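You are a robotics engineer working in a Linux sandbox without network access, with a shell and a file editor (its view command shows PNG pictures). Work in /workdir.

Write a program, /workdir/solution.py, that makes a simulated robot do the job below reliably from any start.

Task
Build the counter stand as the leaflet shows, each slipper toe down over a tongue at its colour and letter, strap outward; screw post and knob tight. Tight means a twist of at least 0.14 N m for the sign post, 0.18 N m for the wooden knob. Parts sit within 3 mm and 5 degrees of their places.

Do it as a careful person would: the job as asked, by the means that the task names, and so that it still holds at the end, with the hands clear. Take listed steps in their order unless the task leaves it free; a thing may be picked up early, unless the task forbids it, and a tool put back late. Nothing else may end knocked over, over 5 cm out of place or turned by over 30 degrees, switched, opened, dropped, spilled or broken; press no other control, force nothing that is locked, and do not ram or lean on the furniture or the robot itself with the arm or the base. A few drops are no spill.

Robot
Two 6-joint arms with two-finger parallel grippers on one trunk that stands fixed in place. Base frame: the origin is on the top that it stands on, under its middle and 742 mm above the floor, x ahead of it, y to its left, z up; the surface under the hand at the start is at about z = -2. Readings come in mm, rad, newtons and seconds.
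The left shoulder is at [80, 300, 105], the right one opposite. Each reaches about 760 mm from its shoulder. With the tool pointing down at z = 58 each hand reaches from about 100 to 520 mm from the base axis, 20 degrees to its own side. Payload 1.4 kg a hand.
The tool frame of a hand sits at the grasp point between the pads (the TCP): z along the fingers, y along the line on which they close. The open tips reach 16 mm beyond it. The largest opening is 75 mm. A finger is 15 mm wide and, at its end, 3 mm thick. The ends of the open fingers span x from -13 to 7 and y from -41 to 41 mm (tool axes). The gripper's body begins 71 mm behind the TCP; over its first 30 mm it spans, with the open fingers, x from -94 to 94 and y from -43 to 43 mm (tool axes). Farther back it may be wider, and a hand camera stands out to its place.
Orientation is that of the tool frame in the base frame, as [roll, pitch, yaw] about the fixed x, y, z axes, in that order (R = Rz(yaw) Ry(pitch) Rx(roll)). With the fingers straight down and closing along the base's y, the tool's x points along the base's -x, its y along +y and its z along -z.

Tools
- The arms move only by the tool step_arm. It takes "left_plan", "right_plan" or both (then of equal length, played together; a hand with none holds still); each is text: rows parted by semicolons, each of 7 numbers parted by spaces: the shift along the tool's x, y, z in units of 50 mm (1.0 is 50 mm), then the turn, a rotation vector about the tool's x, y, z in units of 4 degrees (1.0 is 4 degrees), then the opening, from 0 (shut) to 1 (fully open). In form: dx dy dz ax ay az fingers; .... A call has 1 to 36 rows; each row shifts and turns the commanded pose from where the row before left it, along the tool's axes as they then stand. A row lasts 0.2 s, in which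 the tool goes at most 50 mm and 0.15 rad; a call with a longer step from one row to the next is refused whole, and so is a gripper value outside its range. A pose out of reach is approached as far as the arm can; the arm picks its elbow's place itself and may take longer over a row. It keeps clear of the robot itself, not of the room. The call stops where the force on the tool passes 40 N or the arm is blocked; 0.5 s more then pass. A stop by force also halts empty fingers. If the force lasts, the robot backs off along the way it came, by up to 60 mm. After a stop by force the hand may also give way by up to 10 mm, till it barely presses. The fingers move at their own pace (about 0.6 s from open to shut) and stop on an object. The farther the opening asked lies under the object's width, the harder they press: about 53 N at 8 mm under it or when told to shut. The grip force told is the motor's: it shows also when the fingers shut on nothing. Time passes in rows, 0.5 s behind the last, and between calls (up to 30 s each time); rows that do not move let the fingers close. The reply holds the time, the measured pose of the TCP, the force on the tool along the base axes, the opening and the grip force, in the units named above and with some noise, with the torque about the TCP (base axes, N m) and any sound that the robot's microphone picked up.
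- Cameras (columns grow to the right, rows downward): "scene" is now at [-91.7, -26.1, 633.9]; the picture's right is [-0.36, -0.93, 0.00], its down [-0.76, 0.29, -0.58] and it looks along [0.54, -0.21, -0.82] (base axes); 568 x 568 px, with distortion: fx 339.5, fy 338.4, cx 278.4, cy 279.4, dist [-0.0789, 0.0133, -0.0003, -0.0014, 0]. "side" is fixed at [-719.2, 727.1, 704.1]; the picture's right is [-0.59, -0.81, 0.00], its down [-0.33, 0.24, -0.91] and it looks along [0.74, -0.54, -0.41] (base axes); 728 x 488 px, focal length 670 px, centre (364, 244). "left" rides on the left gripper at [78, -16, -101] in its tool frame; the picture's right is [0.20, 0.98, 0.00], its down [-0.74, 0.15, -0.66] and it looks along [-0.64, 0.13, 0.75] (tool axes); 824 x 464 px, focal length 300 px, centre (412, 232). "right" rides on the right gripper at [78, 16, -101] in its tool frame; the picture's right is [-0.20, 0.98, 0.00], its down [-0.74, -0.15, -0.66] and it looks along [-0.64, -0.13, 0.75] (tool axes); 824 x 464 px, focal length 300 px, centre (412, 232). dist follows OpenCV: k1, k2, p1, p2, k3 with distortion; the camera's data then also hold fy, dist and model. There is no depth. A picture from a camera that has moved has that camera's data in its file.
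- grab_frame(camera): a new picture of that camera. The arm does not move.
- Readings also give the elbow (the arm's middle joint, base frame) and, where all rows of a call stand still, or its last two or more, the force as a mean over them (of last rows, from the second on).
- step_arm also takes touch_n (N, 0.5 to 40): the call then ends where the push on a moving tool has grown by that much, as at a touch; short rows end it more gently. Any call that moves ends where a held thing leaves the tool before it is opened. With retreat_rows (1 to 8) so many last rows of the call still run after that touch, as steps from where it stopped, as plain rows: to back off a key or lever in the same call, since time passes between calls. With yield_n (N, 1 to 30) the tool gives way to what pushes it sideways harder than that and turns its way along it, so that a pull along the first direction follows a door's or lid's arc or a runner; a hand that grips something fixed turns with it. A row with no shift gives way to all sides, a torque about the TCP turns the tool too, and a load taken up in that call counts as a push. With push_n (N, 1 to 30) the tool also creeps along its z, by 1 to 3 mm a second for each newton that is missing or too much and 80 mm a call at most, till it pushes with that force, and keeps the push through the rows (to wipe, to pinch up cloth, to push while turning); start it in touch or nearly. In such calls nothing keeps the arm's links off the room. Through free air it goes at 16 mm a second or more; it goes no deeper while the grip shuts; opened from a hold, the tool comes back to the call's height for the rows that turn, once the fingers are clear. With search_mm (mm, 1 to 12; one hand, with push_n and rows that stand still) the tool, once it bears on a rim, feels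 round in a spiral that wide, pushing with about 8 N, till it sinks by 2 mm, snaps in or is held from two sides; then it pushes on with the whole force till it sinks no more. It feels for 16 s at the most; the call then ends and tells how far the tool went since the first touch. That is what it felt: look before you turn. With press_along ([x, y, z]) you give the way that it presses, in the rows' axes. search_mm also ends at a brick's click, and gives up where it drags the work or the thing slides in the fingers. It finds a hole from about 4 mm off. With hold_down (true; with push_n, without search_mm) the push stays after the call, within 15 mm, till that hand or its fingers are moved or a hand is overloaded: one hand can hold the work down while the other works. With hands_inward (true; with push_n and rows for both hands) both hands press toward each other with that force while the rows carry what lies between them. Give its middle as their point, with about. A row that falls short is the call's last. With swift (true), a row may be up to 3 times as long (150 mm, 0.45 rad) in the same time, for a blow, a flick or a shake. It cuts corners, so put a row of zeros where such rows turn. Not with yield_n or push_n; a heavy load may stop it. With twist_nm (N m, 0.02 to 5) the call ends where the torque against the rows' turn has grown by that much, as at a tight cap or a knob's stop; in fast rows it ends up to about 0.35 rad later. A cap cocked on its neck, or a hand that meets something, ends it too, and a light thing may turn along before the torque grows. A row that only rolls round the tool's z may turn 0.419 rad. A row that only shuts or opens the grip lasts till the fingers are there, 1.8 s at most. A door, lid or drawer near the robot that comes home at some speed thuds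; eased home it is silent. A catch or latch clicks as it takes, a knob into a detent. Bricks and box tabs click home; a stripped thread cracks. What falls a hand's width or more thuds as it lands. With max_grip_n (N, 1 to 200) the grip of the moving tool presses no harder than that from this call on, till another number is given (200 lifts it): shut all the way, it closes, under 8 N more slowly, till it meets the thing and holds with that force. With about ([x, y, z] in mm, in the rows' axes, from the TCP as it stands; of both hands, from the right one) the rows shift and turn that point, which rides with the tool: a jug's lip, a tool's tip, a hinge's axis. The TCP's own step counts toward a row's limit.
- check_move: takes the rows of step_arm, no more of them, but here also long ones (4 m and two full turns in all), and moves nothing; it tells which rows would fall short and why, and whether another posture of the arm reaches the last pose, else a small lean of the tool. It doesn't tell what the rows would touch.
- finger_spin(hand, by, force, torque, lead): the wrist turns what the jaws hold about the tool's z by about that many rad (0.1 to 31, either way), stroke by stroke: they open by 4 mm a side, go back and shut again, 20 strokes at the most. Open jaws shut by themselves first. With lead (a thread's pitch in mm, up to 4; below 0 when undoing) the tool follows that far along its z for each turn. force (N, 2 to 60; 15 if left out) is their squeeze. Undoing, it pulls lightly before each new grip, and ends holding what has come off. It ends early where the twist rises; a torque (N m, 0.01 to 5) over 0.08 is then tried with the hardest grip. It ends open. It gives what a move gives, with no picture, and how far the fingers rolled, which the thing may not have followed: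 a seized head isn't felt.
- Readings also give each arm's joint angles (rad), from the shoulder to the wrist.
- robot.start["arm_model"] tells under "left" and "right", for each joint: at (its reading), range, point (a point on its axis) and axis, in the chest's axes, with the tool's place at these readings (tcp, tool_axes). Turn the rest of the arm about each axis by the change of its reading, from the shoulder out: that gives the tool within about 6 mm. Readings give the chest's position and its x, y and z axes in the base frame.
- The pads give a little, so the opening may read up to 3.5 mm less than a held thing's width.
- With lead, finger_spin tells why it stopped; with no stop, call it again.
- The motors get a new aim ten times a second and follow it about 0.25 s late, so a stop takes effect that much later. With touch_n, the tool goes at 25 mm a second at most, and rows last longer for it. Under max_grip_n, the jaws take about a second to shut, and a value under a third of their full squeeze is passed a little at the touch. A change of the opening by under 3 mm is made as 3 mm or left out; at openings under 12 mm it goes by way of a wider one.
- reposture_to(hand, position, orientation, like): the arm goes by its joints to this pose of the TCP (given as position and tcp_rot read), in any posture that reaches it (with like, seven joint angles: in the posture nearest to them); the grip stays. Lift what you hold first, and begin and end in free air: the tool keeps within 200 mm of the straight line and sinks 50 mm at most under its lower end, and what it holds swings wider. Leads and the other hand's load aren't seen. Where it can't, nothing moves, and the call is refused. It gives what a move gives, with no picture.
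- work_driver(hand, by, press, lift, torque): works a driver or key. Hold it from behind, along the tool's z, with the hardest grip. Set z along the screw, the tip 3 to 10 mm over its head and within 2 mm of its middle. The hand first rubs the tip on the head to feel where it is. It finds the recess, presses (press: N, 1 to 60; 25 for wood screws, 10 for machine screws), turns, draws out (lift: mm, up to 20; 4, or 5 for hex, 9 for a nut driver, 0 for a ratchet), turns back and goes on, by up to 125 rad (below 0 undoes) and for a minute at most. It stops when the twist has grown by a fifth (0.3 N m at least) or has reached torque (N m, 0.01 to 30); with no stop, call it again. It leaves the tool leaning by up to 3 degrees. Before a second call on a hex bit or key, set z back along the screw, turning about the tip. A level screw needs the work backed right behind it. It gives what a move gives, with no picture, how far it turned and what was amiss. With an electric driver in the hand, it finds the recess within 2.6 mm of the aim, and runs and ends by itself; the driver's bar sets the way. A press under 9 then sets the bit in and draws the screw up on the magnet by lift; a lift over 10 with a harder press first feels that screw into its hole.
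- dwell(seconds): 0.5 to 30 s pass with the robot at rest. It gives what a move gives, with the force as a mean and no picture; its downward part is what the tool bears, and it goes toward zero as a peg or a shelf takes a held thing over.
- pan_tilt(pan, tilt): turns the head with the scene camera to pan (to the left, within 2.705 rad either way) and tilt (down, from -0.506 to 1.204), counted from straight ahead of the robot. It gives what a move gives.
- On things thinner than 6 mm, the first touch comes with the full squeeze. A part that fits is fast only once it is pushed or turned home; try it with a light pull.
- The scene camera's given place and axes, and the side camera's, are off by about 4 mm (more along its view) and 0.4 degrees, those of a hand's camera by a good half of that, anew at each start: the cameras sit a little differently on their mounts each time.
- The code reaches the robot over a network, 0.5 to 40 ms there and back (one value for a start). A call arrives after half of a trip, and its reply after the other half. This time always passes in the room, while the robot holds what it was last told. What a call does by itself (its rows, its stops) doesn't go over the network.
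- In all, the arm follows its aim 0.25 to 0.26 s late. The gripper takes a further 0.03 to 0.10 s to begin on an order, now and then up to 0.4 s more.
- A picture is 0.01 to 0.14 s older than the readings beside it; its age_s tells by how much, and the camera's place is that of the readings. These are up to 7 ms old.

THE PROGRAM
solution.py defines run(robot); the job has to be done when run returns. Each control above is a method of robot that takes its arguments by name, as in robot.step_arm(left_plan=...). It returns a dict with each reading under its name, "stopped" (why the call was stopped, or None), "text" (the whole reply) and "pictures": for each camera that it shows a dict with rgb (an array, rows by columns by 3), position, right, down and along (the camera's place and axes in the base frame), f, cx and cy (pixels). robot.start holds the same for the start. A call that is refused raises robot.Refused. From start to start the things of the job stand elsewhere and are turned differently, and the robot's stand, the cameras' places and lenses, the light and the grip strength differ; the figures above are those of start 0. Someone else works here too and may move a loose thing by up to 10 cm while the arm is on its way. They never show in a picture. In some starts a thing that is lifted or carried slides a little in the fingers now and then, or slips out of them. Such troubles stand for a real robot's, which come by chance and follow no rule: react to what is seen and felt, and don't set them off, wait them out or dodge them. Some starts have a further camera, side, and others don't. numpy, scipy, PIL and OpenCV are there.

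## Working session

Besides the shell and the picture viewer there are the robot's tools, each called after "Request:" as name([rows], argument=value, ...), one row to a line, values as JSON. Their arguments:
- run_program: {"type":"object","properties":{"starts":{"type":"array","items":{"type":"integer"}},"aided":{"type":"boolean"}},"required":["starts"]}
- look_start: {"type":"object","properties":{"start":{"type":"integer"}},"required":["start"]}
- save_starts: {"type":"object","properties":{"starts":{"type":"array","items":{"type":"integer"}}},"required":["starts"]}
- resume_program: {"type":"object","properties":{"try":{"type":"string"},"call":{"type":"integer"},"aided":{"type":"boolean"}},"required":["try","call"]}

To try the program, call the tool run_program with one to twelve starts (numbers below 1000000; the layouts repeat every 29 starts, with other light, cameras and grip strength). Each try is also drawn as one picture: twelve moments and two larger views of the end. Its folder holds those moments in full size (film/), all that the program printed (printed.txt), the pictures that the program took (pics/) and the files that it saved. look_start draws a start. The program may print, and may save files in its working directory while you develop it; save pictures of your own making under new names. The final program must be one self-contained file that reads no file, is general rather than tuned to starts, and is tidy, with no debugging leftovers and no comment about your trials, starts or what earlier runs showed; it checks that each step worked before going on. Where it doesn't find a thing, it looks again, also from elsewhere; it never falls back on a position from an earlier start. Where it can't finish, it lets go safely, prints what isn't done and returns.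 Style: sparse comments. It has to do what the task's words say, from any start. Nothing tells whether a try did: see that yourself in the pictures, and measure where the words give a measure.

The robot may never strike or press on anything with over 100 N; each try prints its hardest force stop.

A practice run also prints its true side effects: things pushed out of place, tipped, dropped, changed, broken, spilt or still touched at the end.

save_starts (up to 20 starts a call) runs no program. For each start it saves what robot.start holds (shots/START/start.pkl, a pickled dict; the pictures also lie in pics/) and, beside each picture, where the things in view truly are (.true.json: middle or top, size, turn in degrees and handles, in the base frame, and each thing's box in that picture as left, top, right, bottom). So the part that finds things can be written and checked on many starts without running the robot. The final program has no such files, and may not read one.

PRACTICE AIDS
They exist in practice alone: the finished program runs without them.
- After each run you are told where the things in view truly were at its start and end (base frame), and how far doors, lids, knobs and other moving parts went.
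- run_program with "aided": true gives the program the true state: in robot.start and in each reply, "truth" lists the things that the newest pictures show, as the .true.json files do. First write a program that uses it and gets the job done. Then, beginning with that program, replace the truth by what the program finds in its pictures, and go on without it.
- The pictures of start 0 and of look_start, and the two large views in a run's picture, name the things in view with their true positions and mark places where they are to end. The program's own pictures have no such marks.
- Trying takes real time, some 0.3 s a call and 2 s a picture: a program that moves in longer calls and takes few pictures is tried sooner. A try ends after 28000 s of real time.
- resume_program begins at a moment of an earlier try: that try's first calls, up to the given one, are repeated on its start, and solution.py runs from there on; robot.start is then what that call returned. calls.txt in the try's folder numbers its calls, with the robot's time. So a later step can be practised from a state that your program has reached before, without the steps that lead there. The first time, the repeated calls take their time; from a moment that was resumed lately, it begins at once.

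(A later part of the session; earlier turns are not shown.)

```bash
cd /workdir/dev; cat carry.py
```

```text
# Taking a part, passing it from hand to hand where the grip does not suit its place, and watching it.

STEADY = (0.6, 0.2, 0.6, 0.4, 1.5, 0.4)


class Goal:
    """A pose on the stand, reached straight down from rise above it, with room for a clockwise twist there."""

    def __init__(self, base, T, rise, cost, twist):
        self.base, self.local, self.rise, self.cost, self.twist = base, inv(base()) @ T, rise, cost, twist

    @property
    def T(self):
        return self.base() @ self.local


def offset(thing, T):
    return at(inv(T), thing.place[:3, 3])


def opening(width):
    return min(width + (12 if width < 10 else 16), 75)


def backed(W, way, far):
    """Tool poses drawn back along the fingers (way 0), straight up (1), or between the two."""
    d = way * UP - (1 - way) * W[..., :3, 2]
    out = W.copy()
    out[..., :3, 3] += far * d / (np.linalg.norm(d, axis=-1, keepdims=True) + 1e-9)
    return out


def price(arm, thing, W, widths, rise, lenient=0):
    """Cost of each tool pose for taking or leaving the thing there, and the best way to back off."""
    best, ways = np.full(len(W), np.inf), np.zeros(len(W))
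    for way in (0, 0.5, 1):
        q, room = arm.chain.ik(np.stack([W, backed(W, 1, rise / 2), backed(W, 1, rise), backed(W, way, 36)], 1))
        room, clear = room.min(1) + 0.012 * min(lenient, 2), np.zeros(len(W))
        todo = (room > 0.01) & np.isinf(best) & (way == 0 or thing.name != "post")
        for width in np.unique(widths[todo]):
            i = np.flatnonzero(todo & (widths == width))
            space = arm.space(hand_balls(min(width + 10, 75), 7), [thing.name], True)
            gaps = space.gaps(q[i].reshape(-1, 6), 25).reshape(len(i), 4, 2, -1)
            gaps[:, :, 1, -2 * len(FINGER_BALLS):] = 8 + 8 * (gaps[:, :, 1, -2 * len(FINGER_BALLS):] - 8)
            clear[i] = gaps.min((1, 2, 3)) + lenient
        ok = todo & (clear > 8)
        best[ok], ways[ok] = 0.12 / (room[ok] + 0.03) + 5 / (clear[ok] - 5.5) + 0.3 * way + 2 * np.maximum(q[ok, 0, 1] - 0.7, 0), way
    return best, ways


class Carrier(Scout):
    HANDOVER = 3.0

    def goal(self, T, rise, cost=0.0, twist=0.0):
        return Goal(self.rig.cal.base, T, rise, cost, twist)

    def place_costs(self, arm, thing, G, widths, goals, lenient=0):
        W = np.concatenate([goal.T @ G for goal in goals])
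        rise, widths = np.repeat([goal.rise for goal in goals], len(G))[:, None], np.tile(widths, len(goals))
        cost, ways = price(arm, thing, W, widths, rise, lenient)
        for share, forfeit in ((0.5, np.inf), (1, 3), (1.5, 1), (2, 0.5)) if goals[0].twist else ():
            ok = np.isfinite(cost)
            W = np.concatenate([goal.T @ pose(rz(-goal.twist * share)) @ G for goal in goals])
            cost[ok] += np.where(np.isinf(price(arm, thing, W[ok], widths[ok], 0, lenient)[0]), forfeit, 0)
        return cost.reshape(len(goals), -1) + [[goal.cost] for goal in goals], ways.reshape(len(goals), -1)

    def sharing(self, thing, G, width):
        """Cost of each of the thing's grasps for a second hand, while one holds it by G."""
        if not hasattr(thing, "hands"):
            hands = [np.vstack([hand_balls(opening(w)), PALM_BALLS - [0, 0, 40, 0]]) for w in thing.widths]
            thing.hands = np.array([at(g, h[:, :3]) for g, h in zip(thing.grasps, hands)]), hands[0][:, 3]
        first = hand_balls(opening(width))
        facing = thing.grasps[:, :3, 2] @ G[:3, 2]
        cost, i = np.full(len(facing), np.inf), np.flatnonzero((facing < 0.5) & (thing.costs < MAKESHIFT))
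        clear = ball_gaps(thing.hands[0][i], thing.hands[1], at(G, first[:, :3]), first[:, 3]).min((1, 2), initial=40)
        cost[i] = np.where(clear > 9, 8 / np.maximum(clear - 5, 1) + np.maximum(facing[i], 0) * 3, np.inf)
        return cost + self.HANDOVER

    def values(self, thing, goals, depth):
        """For each arm and grasp, the cost of getting the thing to a goal with at most depth handovers."""
        some, like = thing.kinds
        values = [self.place_costs(arm, thing, thing.grasps[some], thing.widths[some], goals)[0].min(0)[like] + thing.costs
                  for arm in self.rig.arms]
        if depth and not hasattr(type(thing), "pairs"):
            type(thing).pairs = np.array([self.sharing(thing, G, w) for G, w in zip(thing.grasps, thing.widths)])
        for _ in range(depth):
            values = [np.minimum(values[k], (thing.pairs + values[1 - k]).min(1) + thing.costs) for k in (0, 1)]
        return values

    def bring(self, thing, goals):
        """Get the thing into a hand that can set it at one of the goals; gives that goal and the way to back off."""
        for _ in range(12):
            if not thing.hand:
                self.take(thing, goals)
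                continue
            cost, ways = self.place_costs(thing.hand, thing, inv(thing.grip)[None], np.array([thing.width]), goals)
            k = int(cost.argmin())
            note("bring", thing.name, thing.hand.name, cost.min())
            if cost.min() < 6 or not self.hand_over(thing, goals, cost.min()):
                if np.isfinite(cost.min()):
                    return goals[k], ways[k, 0]
                self.put_down(thing, goals)
        raise Trouble("no way to bring the %s to its place" % thing.name)

    def holds(self, thing):
        """The tool's poses for the thing's grasps; on a fallen thing they are shallower where the table is in the way."""
        W = thing.T @ thing.grasps
        if thing.fallen:
            W = np.array([above(T, width, self.level(thing, T[:3, 3]), UP, 8) for T, width in zip(W, thing.widths)])
        return W

    def pick_costs(self, thing, goals):
        """Cost of the whole way to a goal for each arm and first grasp, and the ways to approach."""
        W = self.holds(thing)
        costs, ways = zip(*(price(arm, thing, W, thing.widths, thing.lift, thing.cramped) for arm in self.rig.arms))
        for depth in (0, 2):
            total = np.array(costs) + np.minimum(self.values(thing, goals, depth), MAKESHIFT + thing.costs) + thing.misses
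            if total.min() < 7:
                break
        return total, np.array(ways)

    def take(self, thing, goals):
        rig, rack = self.rig, self.rig.things["rack"]
        holder = rack if thing in rack.seats else thing
        self.glance(holder)
        self.make_sure(holder)
        total, ways = self.pick_costs(thing, goals)
        k, g = np.unravel_index(total.argmin(), total.shape)
        if thing.pad and holder is thing and total[k, g] > MAKESHIFT and thing.drags < 3 + thing.cramped and self.drag(thing, goals):
            return
        if np.isinf(total[k, g]):
            if thing.cramped < 6:
                thing.cramped += 2
                return
            holder.rough = True
            raise Trouble("neither hand can take the %s" % thing.name)
        arm, G, width, way = rig.arms[k], thing.grasps[g], thing.widths[g], ways[k, g]
        note("TAKE", thing.name, arm.name, "grasp", g, G[:3, 3], G[:3, 2], width, "cost", total[k, g], way)
        arm.opening = opening(width)
        arm.gap = max(arm.gap, arm.opening)
        planned = self.holds(thing)[g]
        self.approach(arm, planned, way)
        if self.glance(holder):
            return
        view = arm.look()
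        rig.sight_base(view)
        rig.loosen(thing, [4, 4, 1.5, 2, 2, 5] if thing.fallen else thing.spread, thing.level_axes(thing.T))
        thing.misses[k] += 0.7 * (np.abs(thing.grasps - G).max((1, 2)) < 0.4)
        fit = rig.sight(thing, view, 0.7)
        if not fit.ok and fit.shown > 30:
            holder.rough = True
            return
        W = self.holds(thing)[g]
        if apart(W, planned)[0] > 12 or np.isinf(price(arm, thing, W[None], np.array([width]), thing.lift, thing.cramped + 2)[0][0]):
            return
        flat = np.ptp(at(thing.T, thing.points)[:, 2]) < 6
        squaring, width = thing.gripped(G, width)
        if self.close_on(arm, shifted(W, -3 * flat * UP), way, width, thing):
            rack.fill({tongue: seat for tongue, seat in rack.seats.items() if tongue is not thing})
            if thing.soft:
                arm.grip(9, 5)
            self.attach(thing, arm, width, thing.T @ squaring)
            thing.source, thing.misses, thing.cramped = thing.T, 0 * thing.misses, 0
            arm.line(shifted(arm.T, thing.lift * thing.rising()), 9)
            if total[k, g] > MAKESHIFT:
                self.put_down(thing, goals)

    def approach(self, arm, W, way):
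        poses = np.array([backed(W, way, far) for far in (60, 48, 36)])
        q, room = arm.chain.ik(poses)
        self.give_way(arm, np.vstack([q, arm.chain.ik(W)[0]]), 50)
        self.travel(arm, q[np.argmax(np.where(room > 0, arm.space().clearance(q, 14), -99))])

    def travel(self, arm, q):
        self.give_way(arm, q, 25)
        if not arm.space().path(arm.q, q, 20, 25):
            self.give_way(arm, q, np.inf)
        arm.goto(q)

    def close_on(self, arm, W, way, width, thing):
        start, wide = arm.T, arm.opening
        stop = arm.trace([backed(W, way, 30), backed(W, way, 1.5)], 10)
        miss = at(inv(W), arm.T[:3, 3])
        if not stop and (abs(miss[1]) > 1 or np.linalg.norm(miss) > 2):
            stop = arm.line(W, 2)
        if not stop:
            arm.grip(thing.squeeze, 2 if thing.squeeze > 20 else 9)
        note("closed", arm.gap, width, arm.squeeze, miss, untwist(inv(W) @ arm.T) * [1, 1, 1, 57, 57, 57])
        if not stop and max(width - thing.give, 0.3 * width) < arm.gap < width + 5:
            return True
        arm.jaws(wide)
        arm.line(start)
        return False

    def attach(self, thing, arm, width, T):
        thing.hand, thing.width, thing.grip, arm.held = arm, width, inv(arm.T) @ T, thing
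        thing.squash(inv(thing.grip), min(arm.gap / width, 1))

    def check_held(self, thing, spread=(2, 1, 2, 1.5, 3, 1.5), beside=None):
        rig = self.rig
        thing.squash(inv(thing.grip), min(thing.hand.gap / thing.width, 1))
        views = [thing.hand.look(), thing.hand.other.look()]
        for view in views:
            rig.sight_base(view)
            if beside:
                rig.sight(beside, view)
        rig.loosen(thing, spread)
        fits = {view: rig.sight(thing, view) for view in views}
        seen = any(fit.ok for fit in fits.values())
        if thing.hand.gap < 0.3 * thing.width and not seen:
            thing.hand.lose()
        views = [view for view in views if fits[view].ok or not self.blends(view, thing)]
        if (seen or len(views) < 2) and all(fits[view].ok or fits[view].shown < 30 for view in views):
            return
        self.seek_in_hand(thing, views)
        rig.loosen(thing, (5, 1, 5, 2, 6, 2))
        if not any([rig.sight(thing, view).ok for view in views[::-1]]):
            raise Trouble("the %s is not in the hand as expected" % thing.name)

    def blends(self, view, thing):
        """Whether something of the thing's own colour lies behind it; that line of sight is avoided from then on."""
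        C, (own, near) = at(inv(view.T) @ thing.place, thing.points), np.zeros((2, view.h, view.w), np.uint8)
        view.hide(C, 1, own)
        view.hide(C, int(20 * view.f[0] / max(C[:, 2].mean(), 60)), near)
        evidence = self.evidence(view, thing)[near > 0]
        if (evidence > 0).sum() <= 0.8 * own.sum() + 0.2 * np.count_nonzero(evidence):
            return False
        self.rig.backdrops.append((thing.colour, unit(at(thing.place, thing.middle) - view.T[:3, 3])))
        note("BLENDS", view.arm.name, *self.rig.backdrops[-1])
        return True

    def seek_in_hand(self, thing, views):
        """Find how far the thing has swung and slid between the pads."""
        clues, tool = [(view, self.evidence(view, thing)) for view in views], thing.hand.T

        def slid(x):
            return pose(ry(x[2] * DEG), [x[0], 0, x[1]]) @ thing.grip

        def value(x):
            return sum(agreement(view, thing, tool @ slid(x), evidence)[0] for view, evidence in clues) - np.abs(x).sum() / 1500

        x = max(product((-10, 0, 10), (-10, 0, 10), range(-90, 91, 5)), key=value)
        for step in (4, 2):
            x = max((np.add(x, d) for d in product((-step, 0, step), repeat=3)), key=value)
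        note("SLID", thing.name, x, value(x), value((0, 0, 0)))
        thing.grip = slid(x)

    def release(self, thing, way, gap=None):
        arm = thing.hand
        arm.let_go()
        arm.jaws(gap or min(thing.width + 10, 75))
        self.withdraw(arm, way)

    def withdraw(self, arm, way):
        start, shares = arm.T, (0.3, 0.6, 1, 1, 1)
        anywhere = [shifted(start, 45 * unit(d)) for d in self.rig.rng.normal(size=(120, 3))]
        for poses in ([backed(start, way, far) for far in (36, 48, 60)], anywhere):
            q, room = arm.chain.ik(np.array([[blend(start, T, s) for s in shares] for T in poses]))
            clear = arm.space().clearance(q.reshape(-1, 6), 12).reshape(room.shape).sum(1)
            if room.min(1).max() > -0.02:
                return arm.line(poses[np.argmax(np.where(room.min(1) > -0.02, clear, -np.inf))], 12)

    def put_down(self, thing, goals=None):
        """Lay what a hand holds on a free spot from which it can be brought to the goals; the knob may go on the rack."""
        rig, arm, rack, n = self.rig, thing.hand, self.rig.things["rack"], 8000 if thing.swings else 3000
        rests = rig.rng.integers(int(isinstance(thing, Post)), len(thing.rests), n)
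        T = np.tile(np.eye(4), (n, 1, 1))
        T[:, :3, :3] = spin(2, rig.rng.uniform(0, 2 * np.pi, n))
        T[:, :3, 3] = rig.rng.uniform([140, -560, rig.floor + 1], [520, 560, rig.floor + 1], (n, 3))
        raised = (np.arange(n) < 600) & (rests == 0) & isinstance(thing, Knob) & (not rack.seats)
        T[raised, :3, 3] = at(rack.T, np.outer(rig.rng.integers(-2, 3, raised.sum()), [0, 40, 0]) + 23 * UP)
        T = T @ np.array([pose(p=at(rest, thing.middle) * [-1, -1, 0]) @ rest for rest in thing.rests])[rests]
        T[:, :3, :3] = T[:, :3, :3] @ spin(2, rig.rng.uniform(0, 2 * np.pi, n) * bool(thing.swings))
        room = np.where(raised, 11, self.room(thing, T))
        cost, ways = price(arm, thing, T @ inv(thing.grip), np.full(n, thing.width), 30, 2)
        cost += np.where(room > 10, 40 / np.maximum(room, 1), np.inf) + 4 * (rests > 0)
        order, kinds = np.argsort(cost + rig.rng.uniform(0, 2, n))[:np.isfinite(cost).sum()], rests - raised
        spots = np.array([k for kind in np.unique(kinds) for k in order[kinds[order] == kind][:30]], int)
        if not len(spots):
            raise Trouble("no room to put the %s down" % thing.name)
        values = self.values(thing, goals, 2) if goals else ()
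        for k in spots if goals else ():
            cost[k] += self.prospect(thing, T[k], values)
        k = spots[cost[spots].argmin()]
        note("PUT DOWN", thing.name, T[k, :3, 3], rests[k], cost[k])
        self.travel(arm, arm.chain.ik(shifted(T[k], 30 * UP) @ inv(thing.grip))[0])
        arm.line(shifted(T[k], -2 * UP) @ inv(thing.grip), 5)
        self.release(thing, ways[k])
        thing.T[2, 3] = T[k, 2, 3] - 1
        thing.rough, thing.fallen = not raised[k], rests[k] > 0 or isinstance(thing, Tongue)

    def drag(self, thing, goals):
        """Draw a flat thing that no hand can take to a better spot with the tips of the shut fingers; it trails behind them."""
        rig, n, best = self.rig, 3000, (np.inf,)
        ways = rig.rng.uniform(-120, 120, (n, 3)) * [1, 1, 0]
        top = at(thing.T, thing.pad) + 100 * UP
        top[2] -= min(ray_entry(solid, top, -UP[None], 0)[0] for solid in thing.solids(thing.T))
        askew = wrap(heading(top - at(thing.T, thing.middle)) - np.arctan2(ways[:, 1], ways[:, 0]))
        T = np.tile(np.eye(4), (3, n, 1, 1))
        for S, share in zip(T, (0.4, 0.7, 1)):
            S[:, :3, :3] = spin(2, 2 * np.arctan(np.tan(askew / 2) * np.exp(-share * np.linalg.norm(ways, axis=1) / 130)) - askew)
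            S[:, :3, 3] = top + share * ways
        T = T @ shifted(thing.T, -top)
        room, values, hand = self.room(thing, T).min(0), self.values(thing, goals, 2), hand_balls(0)
        W = np.tile(np.eye(4), (5, n, 1, 1))
        W[..., :3, :3] = R = Rot.from_euler("ZYZ", rig.rng.uniform([0, 115, 0], [360, 180, 360], (n, 3)) * DEG).as_matrix()
        tip = hand[(R[:, 2] @ hand[:, :3].T - hand[:, 3]).argmin(1)]
        for S, (share, rise) in zip(W, ((0, 30), (0, 0), (0.5, 0), (1, 0), (1, 30))):
            S[:, :3, 3] = top + share * ways + (rise + tip[:, 3:]) * UP - np.einsum("nij,nj->ni", R, tip[:, :3])
        for arm in (arm for arm in rig.arms if not arm.held):
            (q, reach), space = arm.chain.ik(W), arm.space(hand_balls(0, 12), [thing.name], True)
            for k in np.flatnonzero((reach.min(0) > 0.05) & (tip[:, 2] > 5) & (room > min(15, self.room(thing, thing.T))))[:150]:
                clear = space.clearance(q[:, k], 30).min()
                if clear > 10:
                    cost = self.prospect(thing, T[2, k], values) + 40 / (clear - 5) + 60 / (max(room[k], 0) + 5) + abs(np.linalg.norm(ways[k]) - 80) / 15
                    best = min(best, (cost + np.linalg.norm(T[2, k, :3, 3] - arm.chain.foot) / 50, k, arm))
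        if np.isinf(best[0]):
            return False
        _, k, arm = best
        note("DRAG", thing.name, arm.name, best[0], ways[k], W[0, k, :3, 2], thing.T[:3, 3], T[2, k, :3, 3], heading(thing.T[:3, 1]), heading(T[2, k, :3, 1]))
        arm.grip(20)
        self.approach(arm, W[1, k], 1)
        arm.trace([W[0, k], W[1, k]], 8)
        arm.trace([W[1, k], W[3, k], W[3, k], W[4, k]], 6, np.outer([3, 3, 0, 0], -UP) + np.outer([0, 2.5, 0, 0], unit(ways[k])))
        thing.T, thing.rough, thing.fallen, thing.drags = T[2, k], True, True, thing.drags + 1
        return True

    def room(self, thing, T):
        """How far the thing at these poses is from all others, and from the end of what is known to be table."""
        P = thing.cloud[:, :3] @ np.swapaxes(T[..., :3, :3], -1, -2) + T[..., None, :3, 3]
        solids = self.rig.arms[0].space(ignore=[thing.name]).solids
        inside = 30 - (P[..., :2] @ self.rig.table[:, :2].T + self.rig.table[:, 2]).max((-1, -2))
        return np.min([inside] + [(solid_distance(s, P) - thing.cloud[:, 3]).min(-1) for s in solids], 0)

    def prospect(self, thing, T, values):
        """Cost of taking the thing from T once the stand is full."""
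        self.rig.fixed["slippers"] = [drum(self.rig.cal.base(), 114, 0, 166)]
        costs = [(price(arm, thing, T @ thing.grasps, thing.widths, thing.lift)[0] + v).min() for arm, v in zip(self.rig.arms, values)]
        del self.rig.fixed["slippers"]
        return min(50, *costs)

    def meetings(self, thing, G):
        """Postures in which the hand that has the thing offers it so that the other can take it by G, best first."""
        giver, taker, rng, n = thing.hand, thing.hand.other, self.rig.rng, 12000
        T = np.tile(np.eye(4), (n, 1, 1))
        T[:, :3, :3] = Rot.random(n, rng).as_matrix()
        T[:, :3, 3] = rng.uniform([170, -130, 110], [480, 130, 380], (n, 3)) - T[:, :3, :3] @ thing.middle
        back = pose(p=[0, 0, -55])
        (qa, ra), (qb, rb) = (arm.chain.ik(np.stack([T @ g, T @ g @ back], 1)) for arm, g in ((giver, inv(thing.grip)), (taker, G)))
        room = np.minimum(ra.min(1), rb.min(1))
        cost = 0.25 / np.maximum(room, 0.01) + travel(qa[:, 0], giver.q) / 900 + T[:, 2, 3] / 300
        found = []
        spaces = [giver.space(alone=True), taker.space(hand_balls(75), alone=True)]
        for i in [i for i in np.argsort(cost)[:120] if room[i] > 0.08]:
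            if min(space.clearance(q[i], 31).min() for space, q in zip(spaces, (qa, qb))) > 30:
                both = [arm_balls(arm.chain, q[i, 0], PALM_BALLS[:2]) for arm, q in ((giver, qa), (taker, qb))]
                if ball_gaps(both[0][0], wary(both[0][1]), both[1][0], wary(both[1][1])).min() > 25:
                    found.append((cost[i], qa[i, 0]))
                    break
        return found

    def hand_over(self, thing, goals, limit):
        rig, giver, taker = self.rig, thing.hand, thing.hand.other
        total = self.sharing(thing, inv(thing.grip), thing.width) + self.values(thing, goals, 1)[rig.arms.index(taker)]
        best = (limit + 1, None, None)
        for g in np.argsort(total)[:40]:
            if total[g] + 1.5 < best[0]:
                best = min([best] + [(total[g] + cost, g, q) for cost, q in self.meetings(thing, thing.grasps[g])], key=lambda b: b[0])
        _, g, q = best
        if g is None:
            return False
        G, width = thing.grasps[g], thing.widths[g]
        note("PASS", thing.name, "to", taker.name, g, G[:3, 3], G[:3, 2], width, total[g], best[0])
        self.give_way(giver, q, 40)
        self.travel(giver, q)
        taker.opening = opening(width + 4)
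        taker.gap = max(taker.gap, taker.opening)
        taker.goto(taker.chain.ik(backed(thing.place @ G, 0, 55))[0])
        self.check_held(thing)
        T = thing.place
        if np.isinf(self.sharing(thing, inv(thing.grip), thing.width - 8)[g]) or taker.chain.ik(T @ G)[1] < 0:
            return True
        if thing.soft:
            giver.grip(thing.squeeze)
        if self.close_on(taker, T @ G, 0, width, thing):
            giver.held = None
            if thing.soft:
                for arm, force in ((taker, 14), (giver, 3), (giver, 1)):
                    arm.grip(force)
                giver.jaws(thing.width + 2)
            giver.jaws(opening(thing.width))
            if thing.soft:
                taker.grip(8)
            self.attach(thing, taker, width, T)
            giver.line(backed(giver.T, 0, 55), 14)
            self.check_held(thing)
        return True

    def watch(self, arm, points, names, postures):
        """Bring the idle hand's camera to where it sees the points from another side than the working hand's does."""
        rig, watcher, middle = self.rig, arm.other, np.mean(points, 0)
        own, (P, r) = unit(middle - arm.camera()[:3, 3]), arm.balls(np.array(postures))
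        avoid = P, r + 25
        q, C = (a[:900] for a in watcher.viewpoints(points, 140, 480, 0, 70, count=20000))
        room = watcher.space()
        room.other = avoid
        q, C = np.vstack([watcher.q, q]), np.vstack([[watcher.camera()], C])
        free = np.concatenate([room.clearance(some, 27) > 26 for some in np.array_split(q, len(q) // 60 + 1)])
        stay, free[0] = free[0] and watcher.frames(points), True
        q, eyes = q[free], C[free, :3, 3]
        far = np.linalg.norm(middle - eyes, axis=1)
        rays = (middle - eyes) / far[:, None]
        cost = far / 150 + 2.5 * (rays @ own) ** 2 + travel(q, watcher.q) / 1500
        cost += 3 * np.maximum(0.4 - np.abs(rays @ arm.T[:3, 1]), 0)
        cost += sum(3 * ramp(rays @ ray, 0.7, 0.95) for colour, ray in rig.backdrops if colour == arm.held.colour)
        cost[0] += -0.8 if stay else 99
        body = arm_balls(arm.chain, arm.q, hand_balls(arm.gap))
        order = np.argsort(cost)[:150]
        q, cost = q[order], cost[order] + [5 * (1 - rig.visible(eye, points, body, names).mean()) for eye in eyes[order]]
        note("watch", len(free), free.sum(), cost.min())
        if not (stay and order[cost.argmin()] == 0) and not watcher.take_best(q[order != 0], cost[order != 0], 24):
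            watcher.park(postures)
```

```bash
cd /workdir/dev; cat arm.py
```

```text
# The arms: self-calibration on the base's labels, motion with the joints' friction allowed for, and looking.

class Trouble(Exception):
    pass


def note(*what):  # DEV
    pass  # DEV


def gravity_torque(chain, q):
    Rs, ps = chain.frames(q)
    roots = [chain.foot] + ps[:5]
    masses = [(1, 1.47, [0, 0, -132]), (2, 0.98, [-125, 0, -6]), (3, 0.47, [-20, 0, 55]), (4, 0.4, [35, 0, 0]),
              (5, 0.7, [-86, 0, 41])]
    torque = np.zeros(np.shape(q))
    for k, mass, where in masses:
        p = ps[k] + Rs[k] @ np.array(where, float)
        for j in range(1, k + 1):
            d, a = p - roots[j], Rs[j][..., AXIS[j]]
            torque[..., j] += mass * 9.81e-3 * (d[..., 0] * a[..., 1] - d[..., 1] * a[..., 0])
    return torque


class Calibration:
    """Kalman filter over each arm's joint offsets, passing errors, camera mount, sag and stance, the base's pose, and
    the errors in the poses of the part in the hand and of one part at rest."""

    ARM = np.r_[0.015, 0.015, 0.02, 0.05, 0.04, 0.04, 8e-4, 1e-3, 1e-3, 1.2e-3, 1.5e-3, 1.5e-3, [0.1] * 3,
                1.6, 1.6, 3, [0.003] * 3, 0, 4e-4, 8e-4, 1.5e-3, 0, 0, 2, 2, 1.5, 0.007, 0.016, 0]
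    OFFSET, PASSING, SHIFT, MOUNT, SAG, STANCE = map(slice, (0, 6, 12, 15, 21, 27), (6, 12, 15, 21, 27, 33))
    BASE, HELD, RESTING = slice(66, 70), slice(70, 76), slice(76, 82)

    def __init__(self):
        self.x, self.spread = np.zeros(82), np.r_[self.ARM, self.ARM, np.zeros(16)]
        self.P = np.diag(self.spread ** 2)

    def part(self, arm, which, x=None):
        return (self.x if x is None else x)[arm.slot:][which]

    def base(self, x=None):
        x = (self.x if x is None else x)[self.BASE]
        return pose(rz(x[3]), x[:3])

    def reset(self, slot, cover, value=0):
        self.P[slot], self.P[:, slot] = 0, 0
        self.x[slot], self.P[slot, slot] = value, cover

    def set_base(self, T, spread):
        self.reset(self.BASE, np.diag(np.square(spread)), [*T[:3, 3], heading(T[:3, 0])])

    def moved(self, arm, amount):
        i, keep = arm.slot + np.r_[self.PASSING, self.SHIFT], np.exp(-amount / 0.5 - np.repeat([0.1, 0], [6, 3]))
        self.x[i] *= keep
        self.P[i] *= keep[:, None]
        self.P[:, i] *= keep
        self.P[i, i] += (1 - keep ** 2) * self.spread[i] ** 2

    def shake_base(self, far):
        self.P[self.BASE, self.BASE] += np.diag([far, far, 0, far / 130]) ** 2

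    def distrust(self, arm):
        i = arm.slot + np.r_[self.SHIFT]
        self.spread[i] = 2.0
        self.P[i, i] += 25

    def slopes(self, predict, x):
        guess = inv(predict(x))
        return np.array([untwist(guess @ predict(x + d)) for d in np.eye(len(x)) * 1e-5]).T / 1e-5

    def doubt(self, predict):
        J = self.slopes(predict, self.x)
        return J @ self.P @ J.T

    def update(self, predict, seen, fit, floor=0.0, gate=np.inf):
        noise = np.linalg.inv(fit.info + np.diag([1e-3] * 3 + [3.0] * 3))
        x, further, noise = self.x, noise @ fit.pull, noise + floor
        for _ in range(2):
            J = self.slopes(predict, x)
            miss = untwist(inv(predict(x)) @ seen) + further + J @ (x - self.x)
            S = np.linalg.inv(J @ self.P @ J.T + noise)
            K = self.P @ J.T @ S
            x = self.x + K @ miss
        self.surprise = miss @ S @ miss
        if self.surprise > gate:
            return False
        A = np.eye(len(x)) - K @ J
        self.x, self.P = x, A @ self.P @ A.T + K @ noise @ K.T
        return True


class Drive:
    """Learns how far each joint stays off its aim: friction, which grows with the load, and a bias."""

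    def __init__(self):
        self.x = np.array([[3.6, 4, 0.5, 7, 7.5, 6.8], [0, 1.05, 1.65, 2, 4, 0], [0] * 6, [0] * 6]).T * 1e-3
        spread = np.array([[1, 1.5, 1, 2, 1.5, 1.5], [0, 0.2, 0.3, 1, 2, 0], [0, 0.5, 0.9, 2, 2, 0], [1, 1.5, 1.5, 2, 1, 1]])
        self.P = np.array([np.diag(np.square(s * 1e-3)) for s in spread.T])

    def lag(self, load):
        return self.x[:, 0] + self.x[:, 1] * np.abs(load)

    def bias(self, load):
        return self.x[:, 2] * load + self.x[:, 3]

    def learn(self, way, load, off):
        for j in np.flatnonzero(way):
            h, P = np.array([-way[j], -way[j] * abs(load[j]), load[j], 1]), self.P[j]
            P[3, 3] += 0.0004 ** 2
            gain = P @ h / (h @ P @ h + 0.003 ** 2)
            self.x[j] += gain * np.clip(off[j] - h @ self.x[j], -0.01, 0.01)
            P -= np.outer(gain, h @ P)


class Arm:
    SAG = np.array([0, 0.6, 0.5, 5.7, 3.0, 0]) * 1e-3
    PLAY = np.array([2.5, 0.6, 0.4, 0.4, 0.8, 0.6]) * 1e-3
    STIFFNESS = np.array([80, 80, 80, 10, 10, 10]) * 1e3

    def __init__(self, rig, name):
        self.rig, self.name, self.chain, self.motors = rig, name, Chain(name), Chain(name)
        self.slot, self.drive = 0 if name == "left" else len(Calibration.ARM), Drive()
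        self.slack, self.held, self.cast, self.opening = np.zeros(6), None, None, 75.0
        self.read(rig.robot.start)
        self.aim, self.last = self.reading.copy(), self.reading.copy()
        self.blank = View(rig.robot.start["pictures"][name])
        self.told_mount = inv(self.motors.fk(self.reading)) @ self.blank.told
        self.set_limits()

    def read(self, reply):
        T = pose(Rot.from_euler("xyz", reply[self.name + "_tcp_rot"]).as_matrix(), reply[self.name + "_position"])
        s = self.motors.side
        q = (np.delete(reply[self.name + "_joint angles"], 2) - [0, 0, 0, 0, np.pi / 2, 0]) * [s, 1, 1, 1, -s, s]
        F, w = self.motors.fk(q), np.array([0.01, 0.01, 0.01, 1.5, 1.5, 1.5])
        J, miss = self.motors.jac(q) * w[:, None], np.r_[T[:3, 3] - F[:3, 3], rotvec(T[:3, :3] @ F[:3, :3].T)] * w
        self.reading = q + np.linalg.solve(J.T @ J + np.eye(6), J.T @ miss)
        self.load = gravity_torque(self.motors, self.reading)
        self.gap, self.squeeze = reply[self.name + "_finger_gap"], reply[self.name + "_finger_force"]
        self.force, self.torque = (np.array(reply[self.name + k]) for k in ("_contact_force", "_torque"))

    def set_limits(self):
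        offset = self.rig.cal.part(self, Calibration.OFFSET)
        self.chain.lo = self.motors.lo + np.maximum(offset, -0.02) + [0.02, 0.02, 0.2, 0.02, 0.02, 0.02]
        self.chain.hi = self.motors.hi + np.minimum(offset, 0.02) - 0.02

    def error(self, q, x=None, load=None):
        cal = self.rig.cal
        offset, passing, sag = (cal.part(self, which, x) for which in (cal.OFFSET, cal.PASSING, cal.SAG))
        load = gravity_torque(self.motors, q) if load is None else load
        return offset + passing + (self.SAG + sag) * load + np.tanh(load / 0.05) * [0, 0, 0, 0, 0.0015, 0]

    def mount(self, x=None):
        return self.told_mount @ twist(self.rig.cal.part(self, Calibration.MOUNT, x))

    def stance(self, x=None):
        cal = self.rig.cal
        return shifted(twist(cal.part(self, cal.STANCE, x)), self.chain.foot + cal.part(self, cal.SHIFT, x))

    @property
    def q(self):
        return self.reading + self.slack + self.error(self.reading, None, self.load)

    def tool(self, x=None):
        T = self.motors.fk(self.reading + self.slack + self.error(self.reading, x, self.load))
        return self.stance(x) @ shifted(T, -self.chain.foot)

    T = property(tool)

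    def camera(self, x=None):
        return self.tool(x) @ self.mount(x)

    @property
    def other(self):
        return self.rig.arms[self.name == "left"]

    def body(self):
        hand = hand_balls(self.gap)
        return np.vstack([hand, self.held.balls(self.held.grip)]) if self.held else hand

    def balls(self, q=None):
        P, r = arm_balls(self.chain, self.q if q is None else q, self.body())
        return P.reshape(-1, 3), np.resize(wary(r), P.size // 3)

    def space(self, hand=None, ignore=(), alone=False):
        solids = [s for name, group in self.rig.solids().items() if name not in ignore for s in group]
        solids.append(drum(pose(p=self.other.chain.foot), 60, -20, 170))
        return Space(self.chain, self.body() if hand is None else hand, solids, None if alone else self.other.balls(),
                     self.rig.floor)

    def rows(self, aims):
        Ts = self.motors.fk(np.vstack([self.aim, aims]))
        rows = [np.r_[untwist(inv(a) @ b) / [50, 50, 50, 4 * DEG, 4 * DEG, 4 * DEG], self.opening / 75]
                for a, b in zip(Ts, Ts[1:])]
        return {self.name + "_plan": ";".join(" ".join("%.6f" % v for v in row) for row in rows)}

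    def allowed(self, aims):
        aims = np.clip(aims, self.motors.lo, self.motors.hi)[::-1][::len(aims) // 36 + 1][::-1]
        return "short by" not in self.rig.robot.check_move(**self.rows(aims))["text"]

    def send(self, aims, rest=1, **options):
        """Play motor aims as rows; tells why the arm stopped, if it did."""
        aims = np.clip(np.reshape(aims, (-1, 6)), self.motors.lo, self.motors.hi)
        steps = [self.aim]
        for aim in aims:
            steps += self.split(steps[-1], aim)
        steps = steps[1:] + steps[-1:] * rest
        for i in range(0, len(steps), 36):
            part = np.array(steps[i:i + 36])
            reply = self.rig.call("step_arm", **self.rows(part), **options)
            stop = reply["stopped"] or ("out of reach" if "out of reach" in reply["text"] else None)
            self.aim = part[-1]
            if "commanded pose is now the measured" in reply["text"]:
                self.aim = self.reading.copy()
            elif stop:
                self.anchor()
            self.track(part[:0] if stop else part)
            if stop:
                note(self.name, stop)
                if self.held and "left the tool" in stop:
                    self.lose()
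                return stop
        return None

    def let_go(self):
        thing, self.held = self.held, None
        thing.T, thing.hand = thing.place, None
        thing.squash(np.eye(4), 1)
        return thing

    def lose(self):
        thing = self.let_go()
        thing.lost = True
        raise Trouble("the %s slipped out of the fingers" % thing.name)

    def split(self, a, b):
        far, turn = apart(*self.motors.fk(np.array([a, b])))
        return [b] if far < 49 and turn < 0.147 else self.split(a, (a + b) / 2) + self.split((a + b) / 2, b)

    def anchor(self):
        """Command the pose where the arm stands, since rows count from the commanded pose."""
        self.aim = np.clip(self.reading, self.motors.lo, self.motors.hi)
        T = self.motors.fk(self.aim)
        try:
            self.rig.call("reposture_to", hand=self.name, position=T[:3, 3].tolist(),
                          orientation=Rot.from_matrix(T[:3, :3]).as_euler("xyz").tolist(),
                          like=list(self.rig.reply[self.name + "_joint angles"]))
        except self.rig.robot.Refused as refusal:
            note("anchor refused", refusal)

    def yields(self, q, force, point):
        """How far the joints give under a force at a point of the tool."""
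        return self.motors.jac(q).T @ np.r_[force, cross(self.motors.fk(q)[:3, :3] @ point, force)] / self.STIFFNESS

    def droop(self, q):
        return self.yields(q, -self.held.weight * UP, at(self.held.grip, self.held.middle)) if self.held else np.zeros(6)

    def track(self, aims):
        amount, lag, bias = 0, 1.4 * self.drive.lag(self.load), self.drive.bias(self.load) + self.droop(self.reading)
        self.way = np.zeros(6)
        for aim in [*aims, None]:
            now = self.reading
            if aim is not None:
                aim = aim + bias
                now = np.clip(self.last, aim - lag, aim + lag)
                self.way = np.sign(aim - now) * (np.abs(aim - now) > 0.9 * lag)
            self.slack = np.clip(self.slack - (now - self.last), -self.PLAY, self.PLAY)
            amount += np.linalg.norm(now - self.last)
            self.last = now
        self.rig.cal.moved(self, amount)
        self.chain.stance = self.stance()

    def learn(self):
        """After a free move; a great miss means that the robot cut the rows short."""
        off, lag = self.reading - self.aim - self.droop(self.reading), 1.5 * self.drive.lag(self.load) + 0.003
        excess = off - np.clip(off, self.drive.bias(self.load) - lag, self.drive.bias(self.load) + lag)
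        far, turn = apart(*self.motors.fk(np.array([self.reading, self.reading - excess])))
        if far > 4 or turn > 0.02:
            note("DESYNC", self.name, off * 1000, far, turn)
            self.anchor()
        elif np.abs(excess).max() < 0.008:
            self.drive.learn(self.way, self.load, off)

    def aims_for(self, qs):
        """Motor aims that lead each joint by its friction, so that the links pass through qs."""
        qs = np.array(qs)
        before, loads = np.vstack([self.q, qs[:-1]]), gravity_torque(self.motors, qs)
        lags, biases = self.drive.lag(loads), self.drive.bias(loads) + [self.droop(q) for q in qs]
        lead, slack, aims = np.clip((self.aim + biases[0] - self.reading) / lags[0], -1, 1), self.slack, []
        for q, step, lag in zip(qs - self.error(qs, None, loads) - biases, qs - before, lags):
            share = np.clip(np.abs(step) / 0.0015, 0, 1)
            lead = lead + share * (np.sign(step) - lead)
            slack = slack + share * (-np.sign(step) * self.PLAY - slack)
            aims.append(q - slack + lead * lag)
        return np.array(aims)

    def follow(self, way):
        qs, pace = [], 34 if self.held else 44
        for a, b in zip(way, way[1:]):
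            Ts = self.chain.fk(np.linspace(a, b, 7))
            length = 6 * max(max(d, t * 320) for d, t in map(apart, Ts, Ts[1:]))
            qs += [a + (b - a) * s for s in eased(max(length, travel(a, b) / 2), pace)]
        aims = self.aims_for(qs)
        if not self.allowed(aims):
            return False
        if self.send(aims):
            raise Trouble("the %s arm was stopped on its way" % self.name)
        self.learn()
        return True

    def goto(self, q):
        space = self.space()
        for margin, rounds in ((24, 100), (14, 200), (7, 400)):
            way = space.path(self.q, q, margin, rounds)
            if way and self.follow(way):
                return
        raise Trouble("no clear way for the %s arm" % self.name)

    def through(self, Ts, forces=(), point=(0, 0, 0), trim=0, **options):
        """Pass through the poses, bearing with the forces at a point of the tool."""
        qs, room = self.chain.ik(np.array(Ts))
        if room.min() < -0.03:
            raise Trouble("out of the %s arm's reach" % self.name)
        aims = self.aims_for(qs) + trim
        for aim, q, force in zip(aims, qs, forces):
            aim += self.yields(q, force, point)
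        return self.send(aims, **options)

    def line(self, T, pace=15.0):
        return self.trace([T], pace)

    def trace(self, Ts, pace, forces=None, point=(0, 0, 0), trim=0):
        Ts, forces = [self.T, *Ts], np.vstack([0 * UP, np.zeros((len(Ts), 3)) if forces is None else forces])
        ramps = np.linalg.norm(np.diff(forces, axis=0) * [4, 4, 1], axis=1)
        marks = np.cumsum([0] + [max(far, turn * 200, ramp, 1e-3) for (far, turn), ramp in zip(map(apart, Ts, Ts[1:]), ramps)])
        where = np.interp(eased(marks[-1], pace) * marks[-1], marks, np.arange(len(Ts))) - 1e-9
        forces = np.array([np.interp(where, np.arange(len(Ts)), f) for f in forces.T]).T
        return self.through([blend(Ts[int(s)], Ts[int(s) + 1], s % 1) for s in where], forces, point, trim)

    def settle(self, T, within, point, tries):
        """Come down to T again and again, allowing for the miss of the time before; gives that allowance."""
        goal, start = self.chain.ik(np.array([T, shifted(T, 4 * UP)]))[0]
        way, load = np.where(goal > start, 1, -1), gravity_torque(self.motors, goal)
        lag = self.drive.lag(load)
        lead = plain = way * (lag + self.PLAY) - self.error(goal) - self.drive.bias(load) - self.droop(goal)
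        for k in range(tries):
            wound = start + lead - way * (2.8 * lag + 2 * self.PLAY)
            first = start + lead - way * 0.5 * lag
            self.send([wound, wound, *(first + (goal + lead - first) * s for s in (0, 0.4, 0.7, 0.9, 1))])
            miss = at(self.T, point) - at(T, point)
            note("   settle", way, (goal - self.q) * 1000, (self.aim - self.reading) * 1000, miss)
            if np.linalg.norm(miss * [1, 1, 0.5]) < within:
                break
            lead = lead + (goal - self.q) * (1 if k == 0 else 0.6)
        return lead - plain

    def jaws(self, gap, rest=2, **options):
        self.opening = float(np.clip(gap, 0, 75))
        return self.send([], rest, **options)

    def grip(self, force, rows=3):
        """Soft things give as the fingers meet them, which may end the call early."""
        return self.jaws(0, rows, max_grip_n=force) and self.jaws(0, rows, max_grip_n=force)

    def look(self):
        pic = self.rig.robot.grab_frame(camera=self.name)["pictures"][self.name]
        view = View(pic, self.cast)
        for hull in hand_hulls(self.chain.side, self.gap):
            view.hide(at(inv(self.mount()), hull))
        view.T, view.arm = self.camera(), self
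        view.balls = arm_balls(self.other.chain, self.other.q, hand_balls(self.other.gap))
        self.rig.record(view, pic, self)  # DEV
        return view

    def fit_mount(self):
        view = self.look()
        view.hidden[:], view.T = False, np.eye(4)
        fit = Fit(finger_outline(self.chain.side, self.gap), view, inv(self.mount()), variance([3, 3, 3, 0.3, 0.3, 0.3]), 16)
        note(self.name, "mount", fit.share, fit.x)
        return fit.share > 0.6 and self.rig.cal.update(lambda x: inv(self.mount(x)), fit.T, fit)

    def viewpoints(self, points, near, far, low=40, high=90, toward=None, count=6000):
        """Postures from which all the points show in the hand's picture."""
        rng, middle = self.rig.rng, np.mean(points, 0)
        turn = rng.uniform(-np.pi, np.pi, count) if toward is None else toward[0] + toward[1] * rng.uniform(-1, 1, count)
        R = spin(2, turn) @ spin(1, (90 + rng.uniform(low, high, count)) * DEG) @ spin(2, rng.uniform(-np.pi, np.pi, count))
        C = np.tile(np.eye(4), (count, 1, 1))
        C[:, :3, 3] = middle - R[:, :, 2] * rng.uniform(near, far, (count, 1))
        C[:, :3, :3] = R @ spin(1, rng.uniform(-0.5, 0.5, count)) @ spin(0, rng.uniform(-0.5, -0.1, count))
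        q, room = self.chain.ik(C @ inv(self.mount()))
        q, C = q[room > 0.05], C[room > 0.05]
        ok = self.frames(points, C)
        return q[ok], C[ok]

    def frames(self, points, C=None):
        C = self.camera() if C is None else C
        self.blank.hidden[:] = False
        for hull in hand_hulls(self.chain.side, self.gap):
            self.blank.hide(at(inv(self.mount()), hull), 8)
        P = (points - C[..., None, :3, 3]) @ C[..., :3, :3]
        return (self.blank.shows(self.blank.pixels(P), 12) & (P[..., 2] > 50)).all(-1)

    def take_best(self, q, cost, margin):
        space, order = self.space(), np.argsort(cost)[:2000]
        for i in range(0, len(order), 40):
            some = q[order[i:i + 40]]
            for goal in some[space.clearance(some) > margin][:1]:
                way = space.path(self.q, goal, min(margin, 22), 80)
                if way and self.follow(way):
                    return True
        return False

    def fold(self):
        lifted, folded = self.q, self.parked()
        lifted[1], folded[0] = -0.1, lifted[0]
        self.follow([self.q, lifted, folded, self.parked()])

    def park(self, postures=()):
        """Fold up and outward, leaning farther out where the other arm would come near in these postures."""
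        q, space = self.parked() + np.outer([0, 0.4, 0.75], [0, 1, -1, 0, 0, 0]), self.space()
        space.other = self.other.balls(np.vstack([self.other.q, np.reshape(postures, (-1, 6))]))
        q = q[np.argmax(space.clearance(q, 30))]
        if travel(self.q, q) > 30:
            self.goto(q)

    def parked(self):
        return np.array([-self.chain.side * 1.2, -0.5, 1.5, 1.2, 0, 0])


def eased(length, pace, ramp=2):
    """Shares of a way, in steps of at most pace, with a gentle start and end."""
    for n in range(1, 400):
        k = np.arange(n)
        speed = np.minimum(np.minimum((k + 1) / ramp, ((n - k) / 4) ** 1.4), 1)
        if speed.sum() * pace >= length:
            break
    return np.cumsum(speed) / speed.sum()


class Rig:
    def __init__(self, robot):
        self.robot, self.cal, self.rng = robot, Calibration(), np.random.default_rng(1)
        self.arms = [Arm(self, "left"), Arm(self, "right")]
        self.reply, self.free_slots, self.resting, self.head = robot.start, list(range(6)), None, np.eye(4)
        self.table, self.backdrops = None, []
        self.cal.set_base(pose(p=[2000, 0, BASE_H]), [1] * 4)
        tongues = [Tongue("tongue %d" % (k + 1)) for k in range(6)]
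        slippers = [Slipper("%s slipper %d" % (colour, k % 2 + 1), colour) for k, (colour, _) in enumerate(PLACES)]
        self.things = {t.name: t for t in [Rack(tongues), *tongues, *slippers, Sign(), Post(), Knob(), Leaflet()]}
        self.fixed = {"mast": [drum(pose(), 62, -20, 130), drum(pose(p=[-45, 0, 0]), 65, 130, 800)],
                      "plates": [box(pose(p=[61, y, 0]), [43, 80, 18]) for y in (-265, 265)]}

    @property
    def floor(self):
        return self.cal.base()[2, 3] - BASE_H

    def record(self, *a):  # DEV
        pass  # DEV

    def call(self, name, **arguments):
        self.reply = getattr(self.robot, name)(**arguments)
        for arm in self.arms:
            arm.read(self.reply)
        return self.reply

    def solids(self):
        out = dict(self.fixed, base=[drum(self.cal.base(), BASE_R, -BASE_H, 0)])
        out.update({name: t.solids(t.T) for name, t in self.things.items() if t.T is not None and not t.hand})
        return out

    def visible(self, eye, P, balls, names, colour=None):
        """Which points are neither behind something else nor in front of something of the same colour."""
        D = P - eye
        ok = np.ones(len(P), bool)
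        groups = [(t.name, t.colour, t.solids(t.place)) for t in self.things.values() if t.T is not None and not t.lost]
        for owner, shade, solids in groups + [("base", None, [drum(self.cal.base(), BASE_R, -BASE_H, 0)])]:
            alike = colour is not None and (shade == colour or {shade, colour} == {"wood", "orange"})
            for solid in solids * (owner not in names):
                ok &= ray_entry(solid, eye, D, 1.0 if shade else -1.0) > (9 if alike else 1)
        C, r = balls[0] - eye, balls[1] + 1
        t = np.clip(D @ C.T / (D * D).sum(1)[:, None], 0, 1)
        return ok & ((C * C).sum(1) - 2 * t * (D @ C.T) + t * t * (D * D).sum(1)[:, None] > r * r).all(1)

    def screened(self, outline, T, view, names, colour):
        def seen(eye):
            groups = outline(eye)
            ok = self.visible(view.T[:3, 3], at(T, np.vstack([g[1] for g in groups])), view.balls, names, colour)
            parts = np.split(ok, np.cumsum([len(g[1]) for g in groups]))
            return [(g[0], *(a[k] for a in g[1:])) for g, k in zip(groups, parts) if k.any()]
        return seen

    def fit(self, thing, view, guess, prior, reach=6):
        names = [t.name for t in (thing, *thing.seats)]
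        return Fit(self.screened(thing.outline, guess, view, names, thing.colour), view, guess, prior, reach)

    def loosen(self, thing, spread, pivot=np.eye(4)):
        """Take the thing's pose as unsure: about the TCP if it is held, else about pivot."""
        if thing.hand:
            self.cal.reset(self.cal.HELD, variance(spread, inv(thing.grip)))
        else:
            self.cal.reset(self.cal.RESTING, variance(spread, pivot))
            self.resting = thing

    def update(self, view, place, fit, floor=0.0, gate=60):
        cal, before = self.cal, inv(self.cal.base())
        ok = cal.update(lambda x: inv(view.arm.camera(x)) @ place(x), inv(view.T) @ fit.T, fit, floor, gate)
        for arm in self.arms:
            arm.chain.stance = arm.stance()
            if arm.held:
                arm.held.grip = arm.held.grip @ twist(cal.x[cal.HELD])
        for thing in self.things.values():
            if thing.mounted:
                thing.T = cal.base() @ before @ thing.T
        if self.resting:
            self.resting.T = self.resting.T @ twist(cal.x[cal.RESTING])
        cal.x[cal.HELD] = cal.x[cal.RESTING] = 0
        return ok

    def sight(self, thing, view, share=0.5):
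        """Correct the poses of a loosened thing and of the arms by a picture from a hand that has not moved since."""
        cal, arm = self.cal, view.arm

        def place(x):
            if thing.hand:
                return thing.hand.tool(x) @ thing.grip @ twist(x[cal.HELD])
            return (cal.base(x) @ inv(cal.base()) @ thing.T if thing.mounted else thing.T) @ twist(x[cal.RESTING])

        view.T = arm.camera()
        prior = cal.doubt(lambda x: inv(arm.camera(x)) @ place(x)) + thing.vagueness
        floor = thing.vagueness + (variance([1, 0, 1, 0, 3, 0], inv(thing.grip)) if thing.soft and arm is thing.hand else 0)
        trials = [view.project(at(thing.place @ twist(d), thing.cloud[:, :3])) for d in (0 * prior[0], *np.linalg.cholesky(prior).T)]
        reach = 2 + 2 * np.sqrt(np.square(trials[1:] - trials[0]).sum((0, 2)))[view.shows(trials[0])].max(initial=2)
        fit = self.fit(thing, view, thing.place, 2 * prior, min(reach, 16))
        fit.ok = fit.met > 12 and fit.share > share and self.update(view, place, fit, floor)
        note("  sight", thing.name, arm.name, fit.ok, fit.shown, fit.share, round(reach), fit.x * [1, 1, 1, 57, 57, 57, 1], cal.surprise)
        return fit

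    def sight_base(self, view, rough=False):
        guess, view.T = self.cal.base(), view.arm.camera()
        if rough:
            guess = seek_base(view, guess, 110, [0])[1] if self.free_slots else guess
            outline = self.screened(base_outline([]), self.cal.base(), view, ["base"], None)
            guess = Fit(outline, view, guess, variance([15, 15, 15, 4, 4, 4]), 12).T
        prior = variance([5, 5, 5, 1, 1, 1] if rough else [2, 2, 2, 0.3, 0.3, 0.3])
        fit = Fit(self.screened(base_outline(self.free_slots), self.cal.base(), view, ["base"], None), view, guess, prior, 4)
        floor = variance([0.08] * 3 + [0.03] * 3)
        ok = fit.met > 25 and fit.share > 0.6 and self.update(view, self.cal.base, fit, floor, 45)
        if not ok and fit.shown > 60 and not rough:
            return self.sight_base(view, True)
        for far in (1, 30):
            if not ok and fit.met > 60 and fit.share > (0.68 if far == 1 else 0.8):
                self.cal.distrust(view.arm)
                self.cal.shake_base(far)
                ok = self.update(view, self.cal.base, fit, floor, 45)
        note("  base", view.arm.name, ok, round(fit.met), fit.share, fit.x * [1, 1, 1, 57, 57, 57, 1], getattr(self.cal, "surprise", 0))
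        return ok

    def observe(self, arms, *things):
        """Look through the hands' cameras; tells for each thing whether it showed about where it was expected."""
        views = [arm.look() for arm in arms]
        for view in views:
            self.sight_base(view)
        return [any([self.sight(thing, view).ok for view in views]) for thing in things]

    def calibrate(self, arm, count=6):
        points, used = at(self.cal.base(), ring(70, 0, 6)[0]), []
        for _ in range(count + 4):
            q, C = arm.viewpoints(points, 190, 420, 25, 90, count=20000)
            away = C[:, :3, 3] - self.cal.base()[:3, 3]
            cost = np.linalg.norm(away, axis=1) + 0.5 * np.hypot(away[:, 0], away[:, 1]) + 0.1 * travel(q, arm.q)
            if used:
                cost -= 130 * np.min([np.linalg.norm((q - u) * [1, 1.5, 1.5, 1, 1, 0.7], axis=1) for u in used], 0)
            if arm.take_best(q, cost, 45 if len(used) < 2 else 30) and self.sight_base(arm.look(), True):
                used.append(arm.q)
            if len(used) == count:
                break
        arm.set_limits()
        if len(used) < 3:
            raise Trouble("the %s hand's camera does not find the base" % arm.name)
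```

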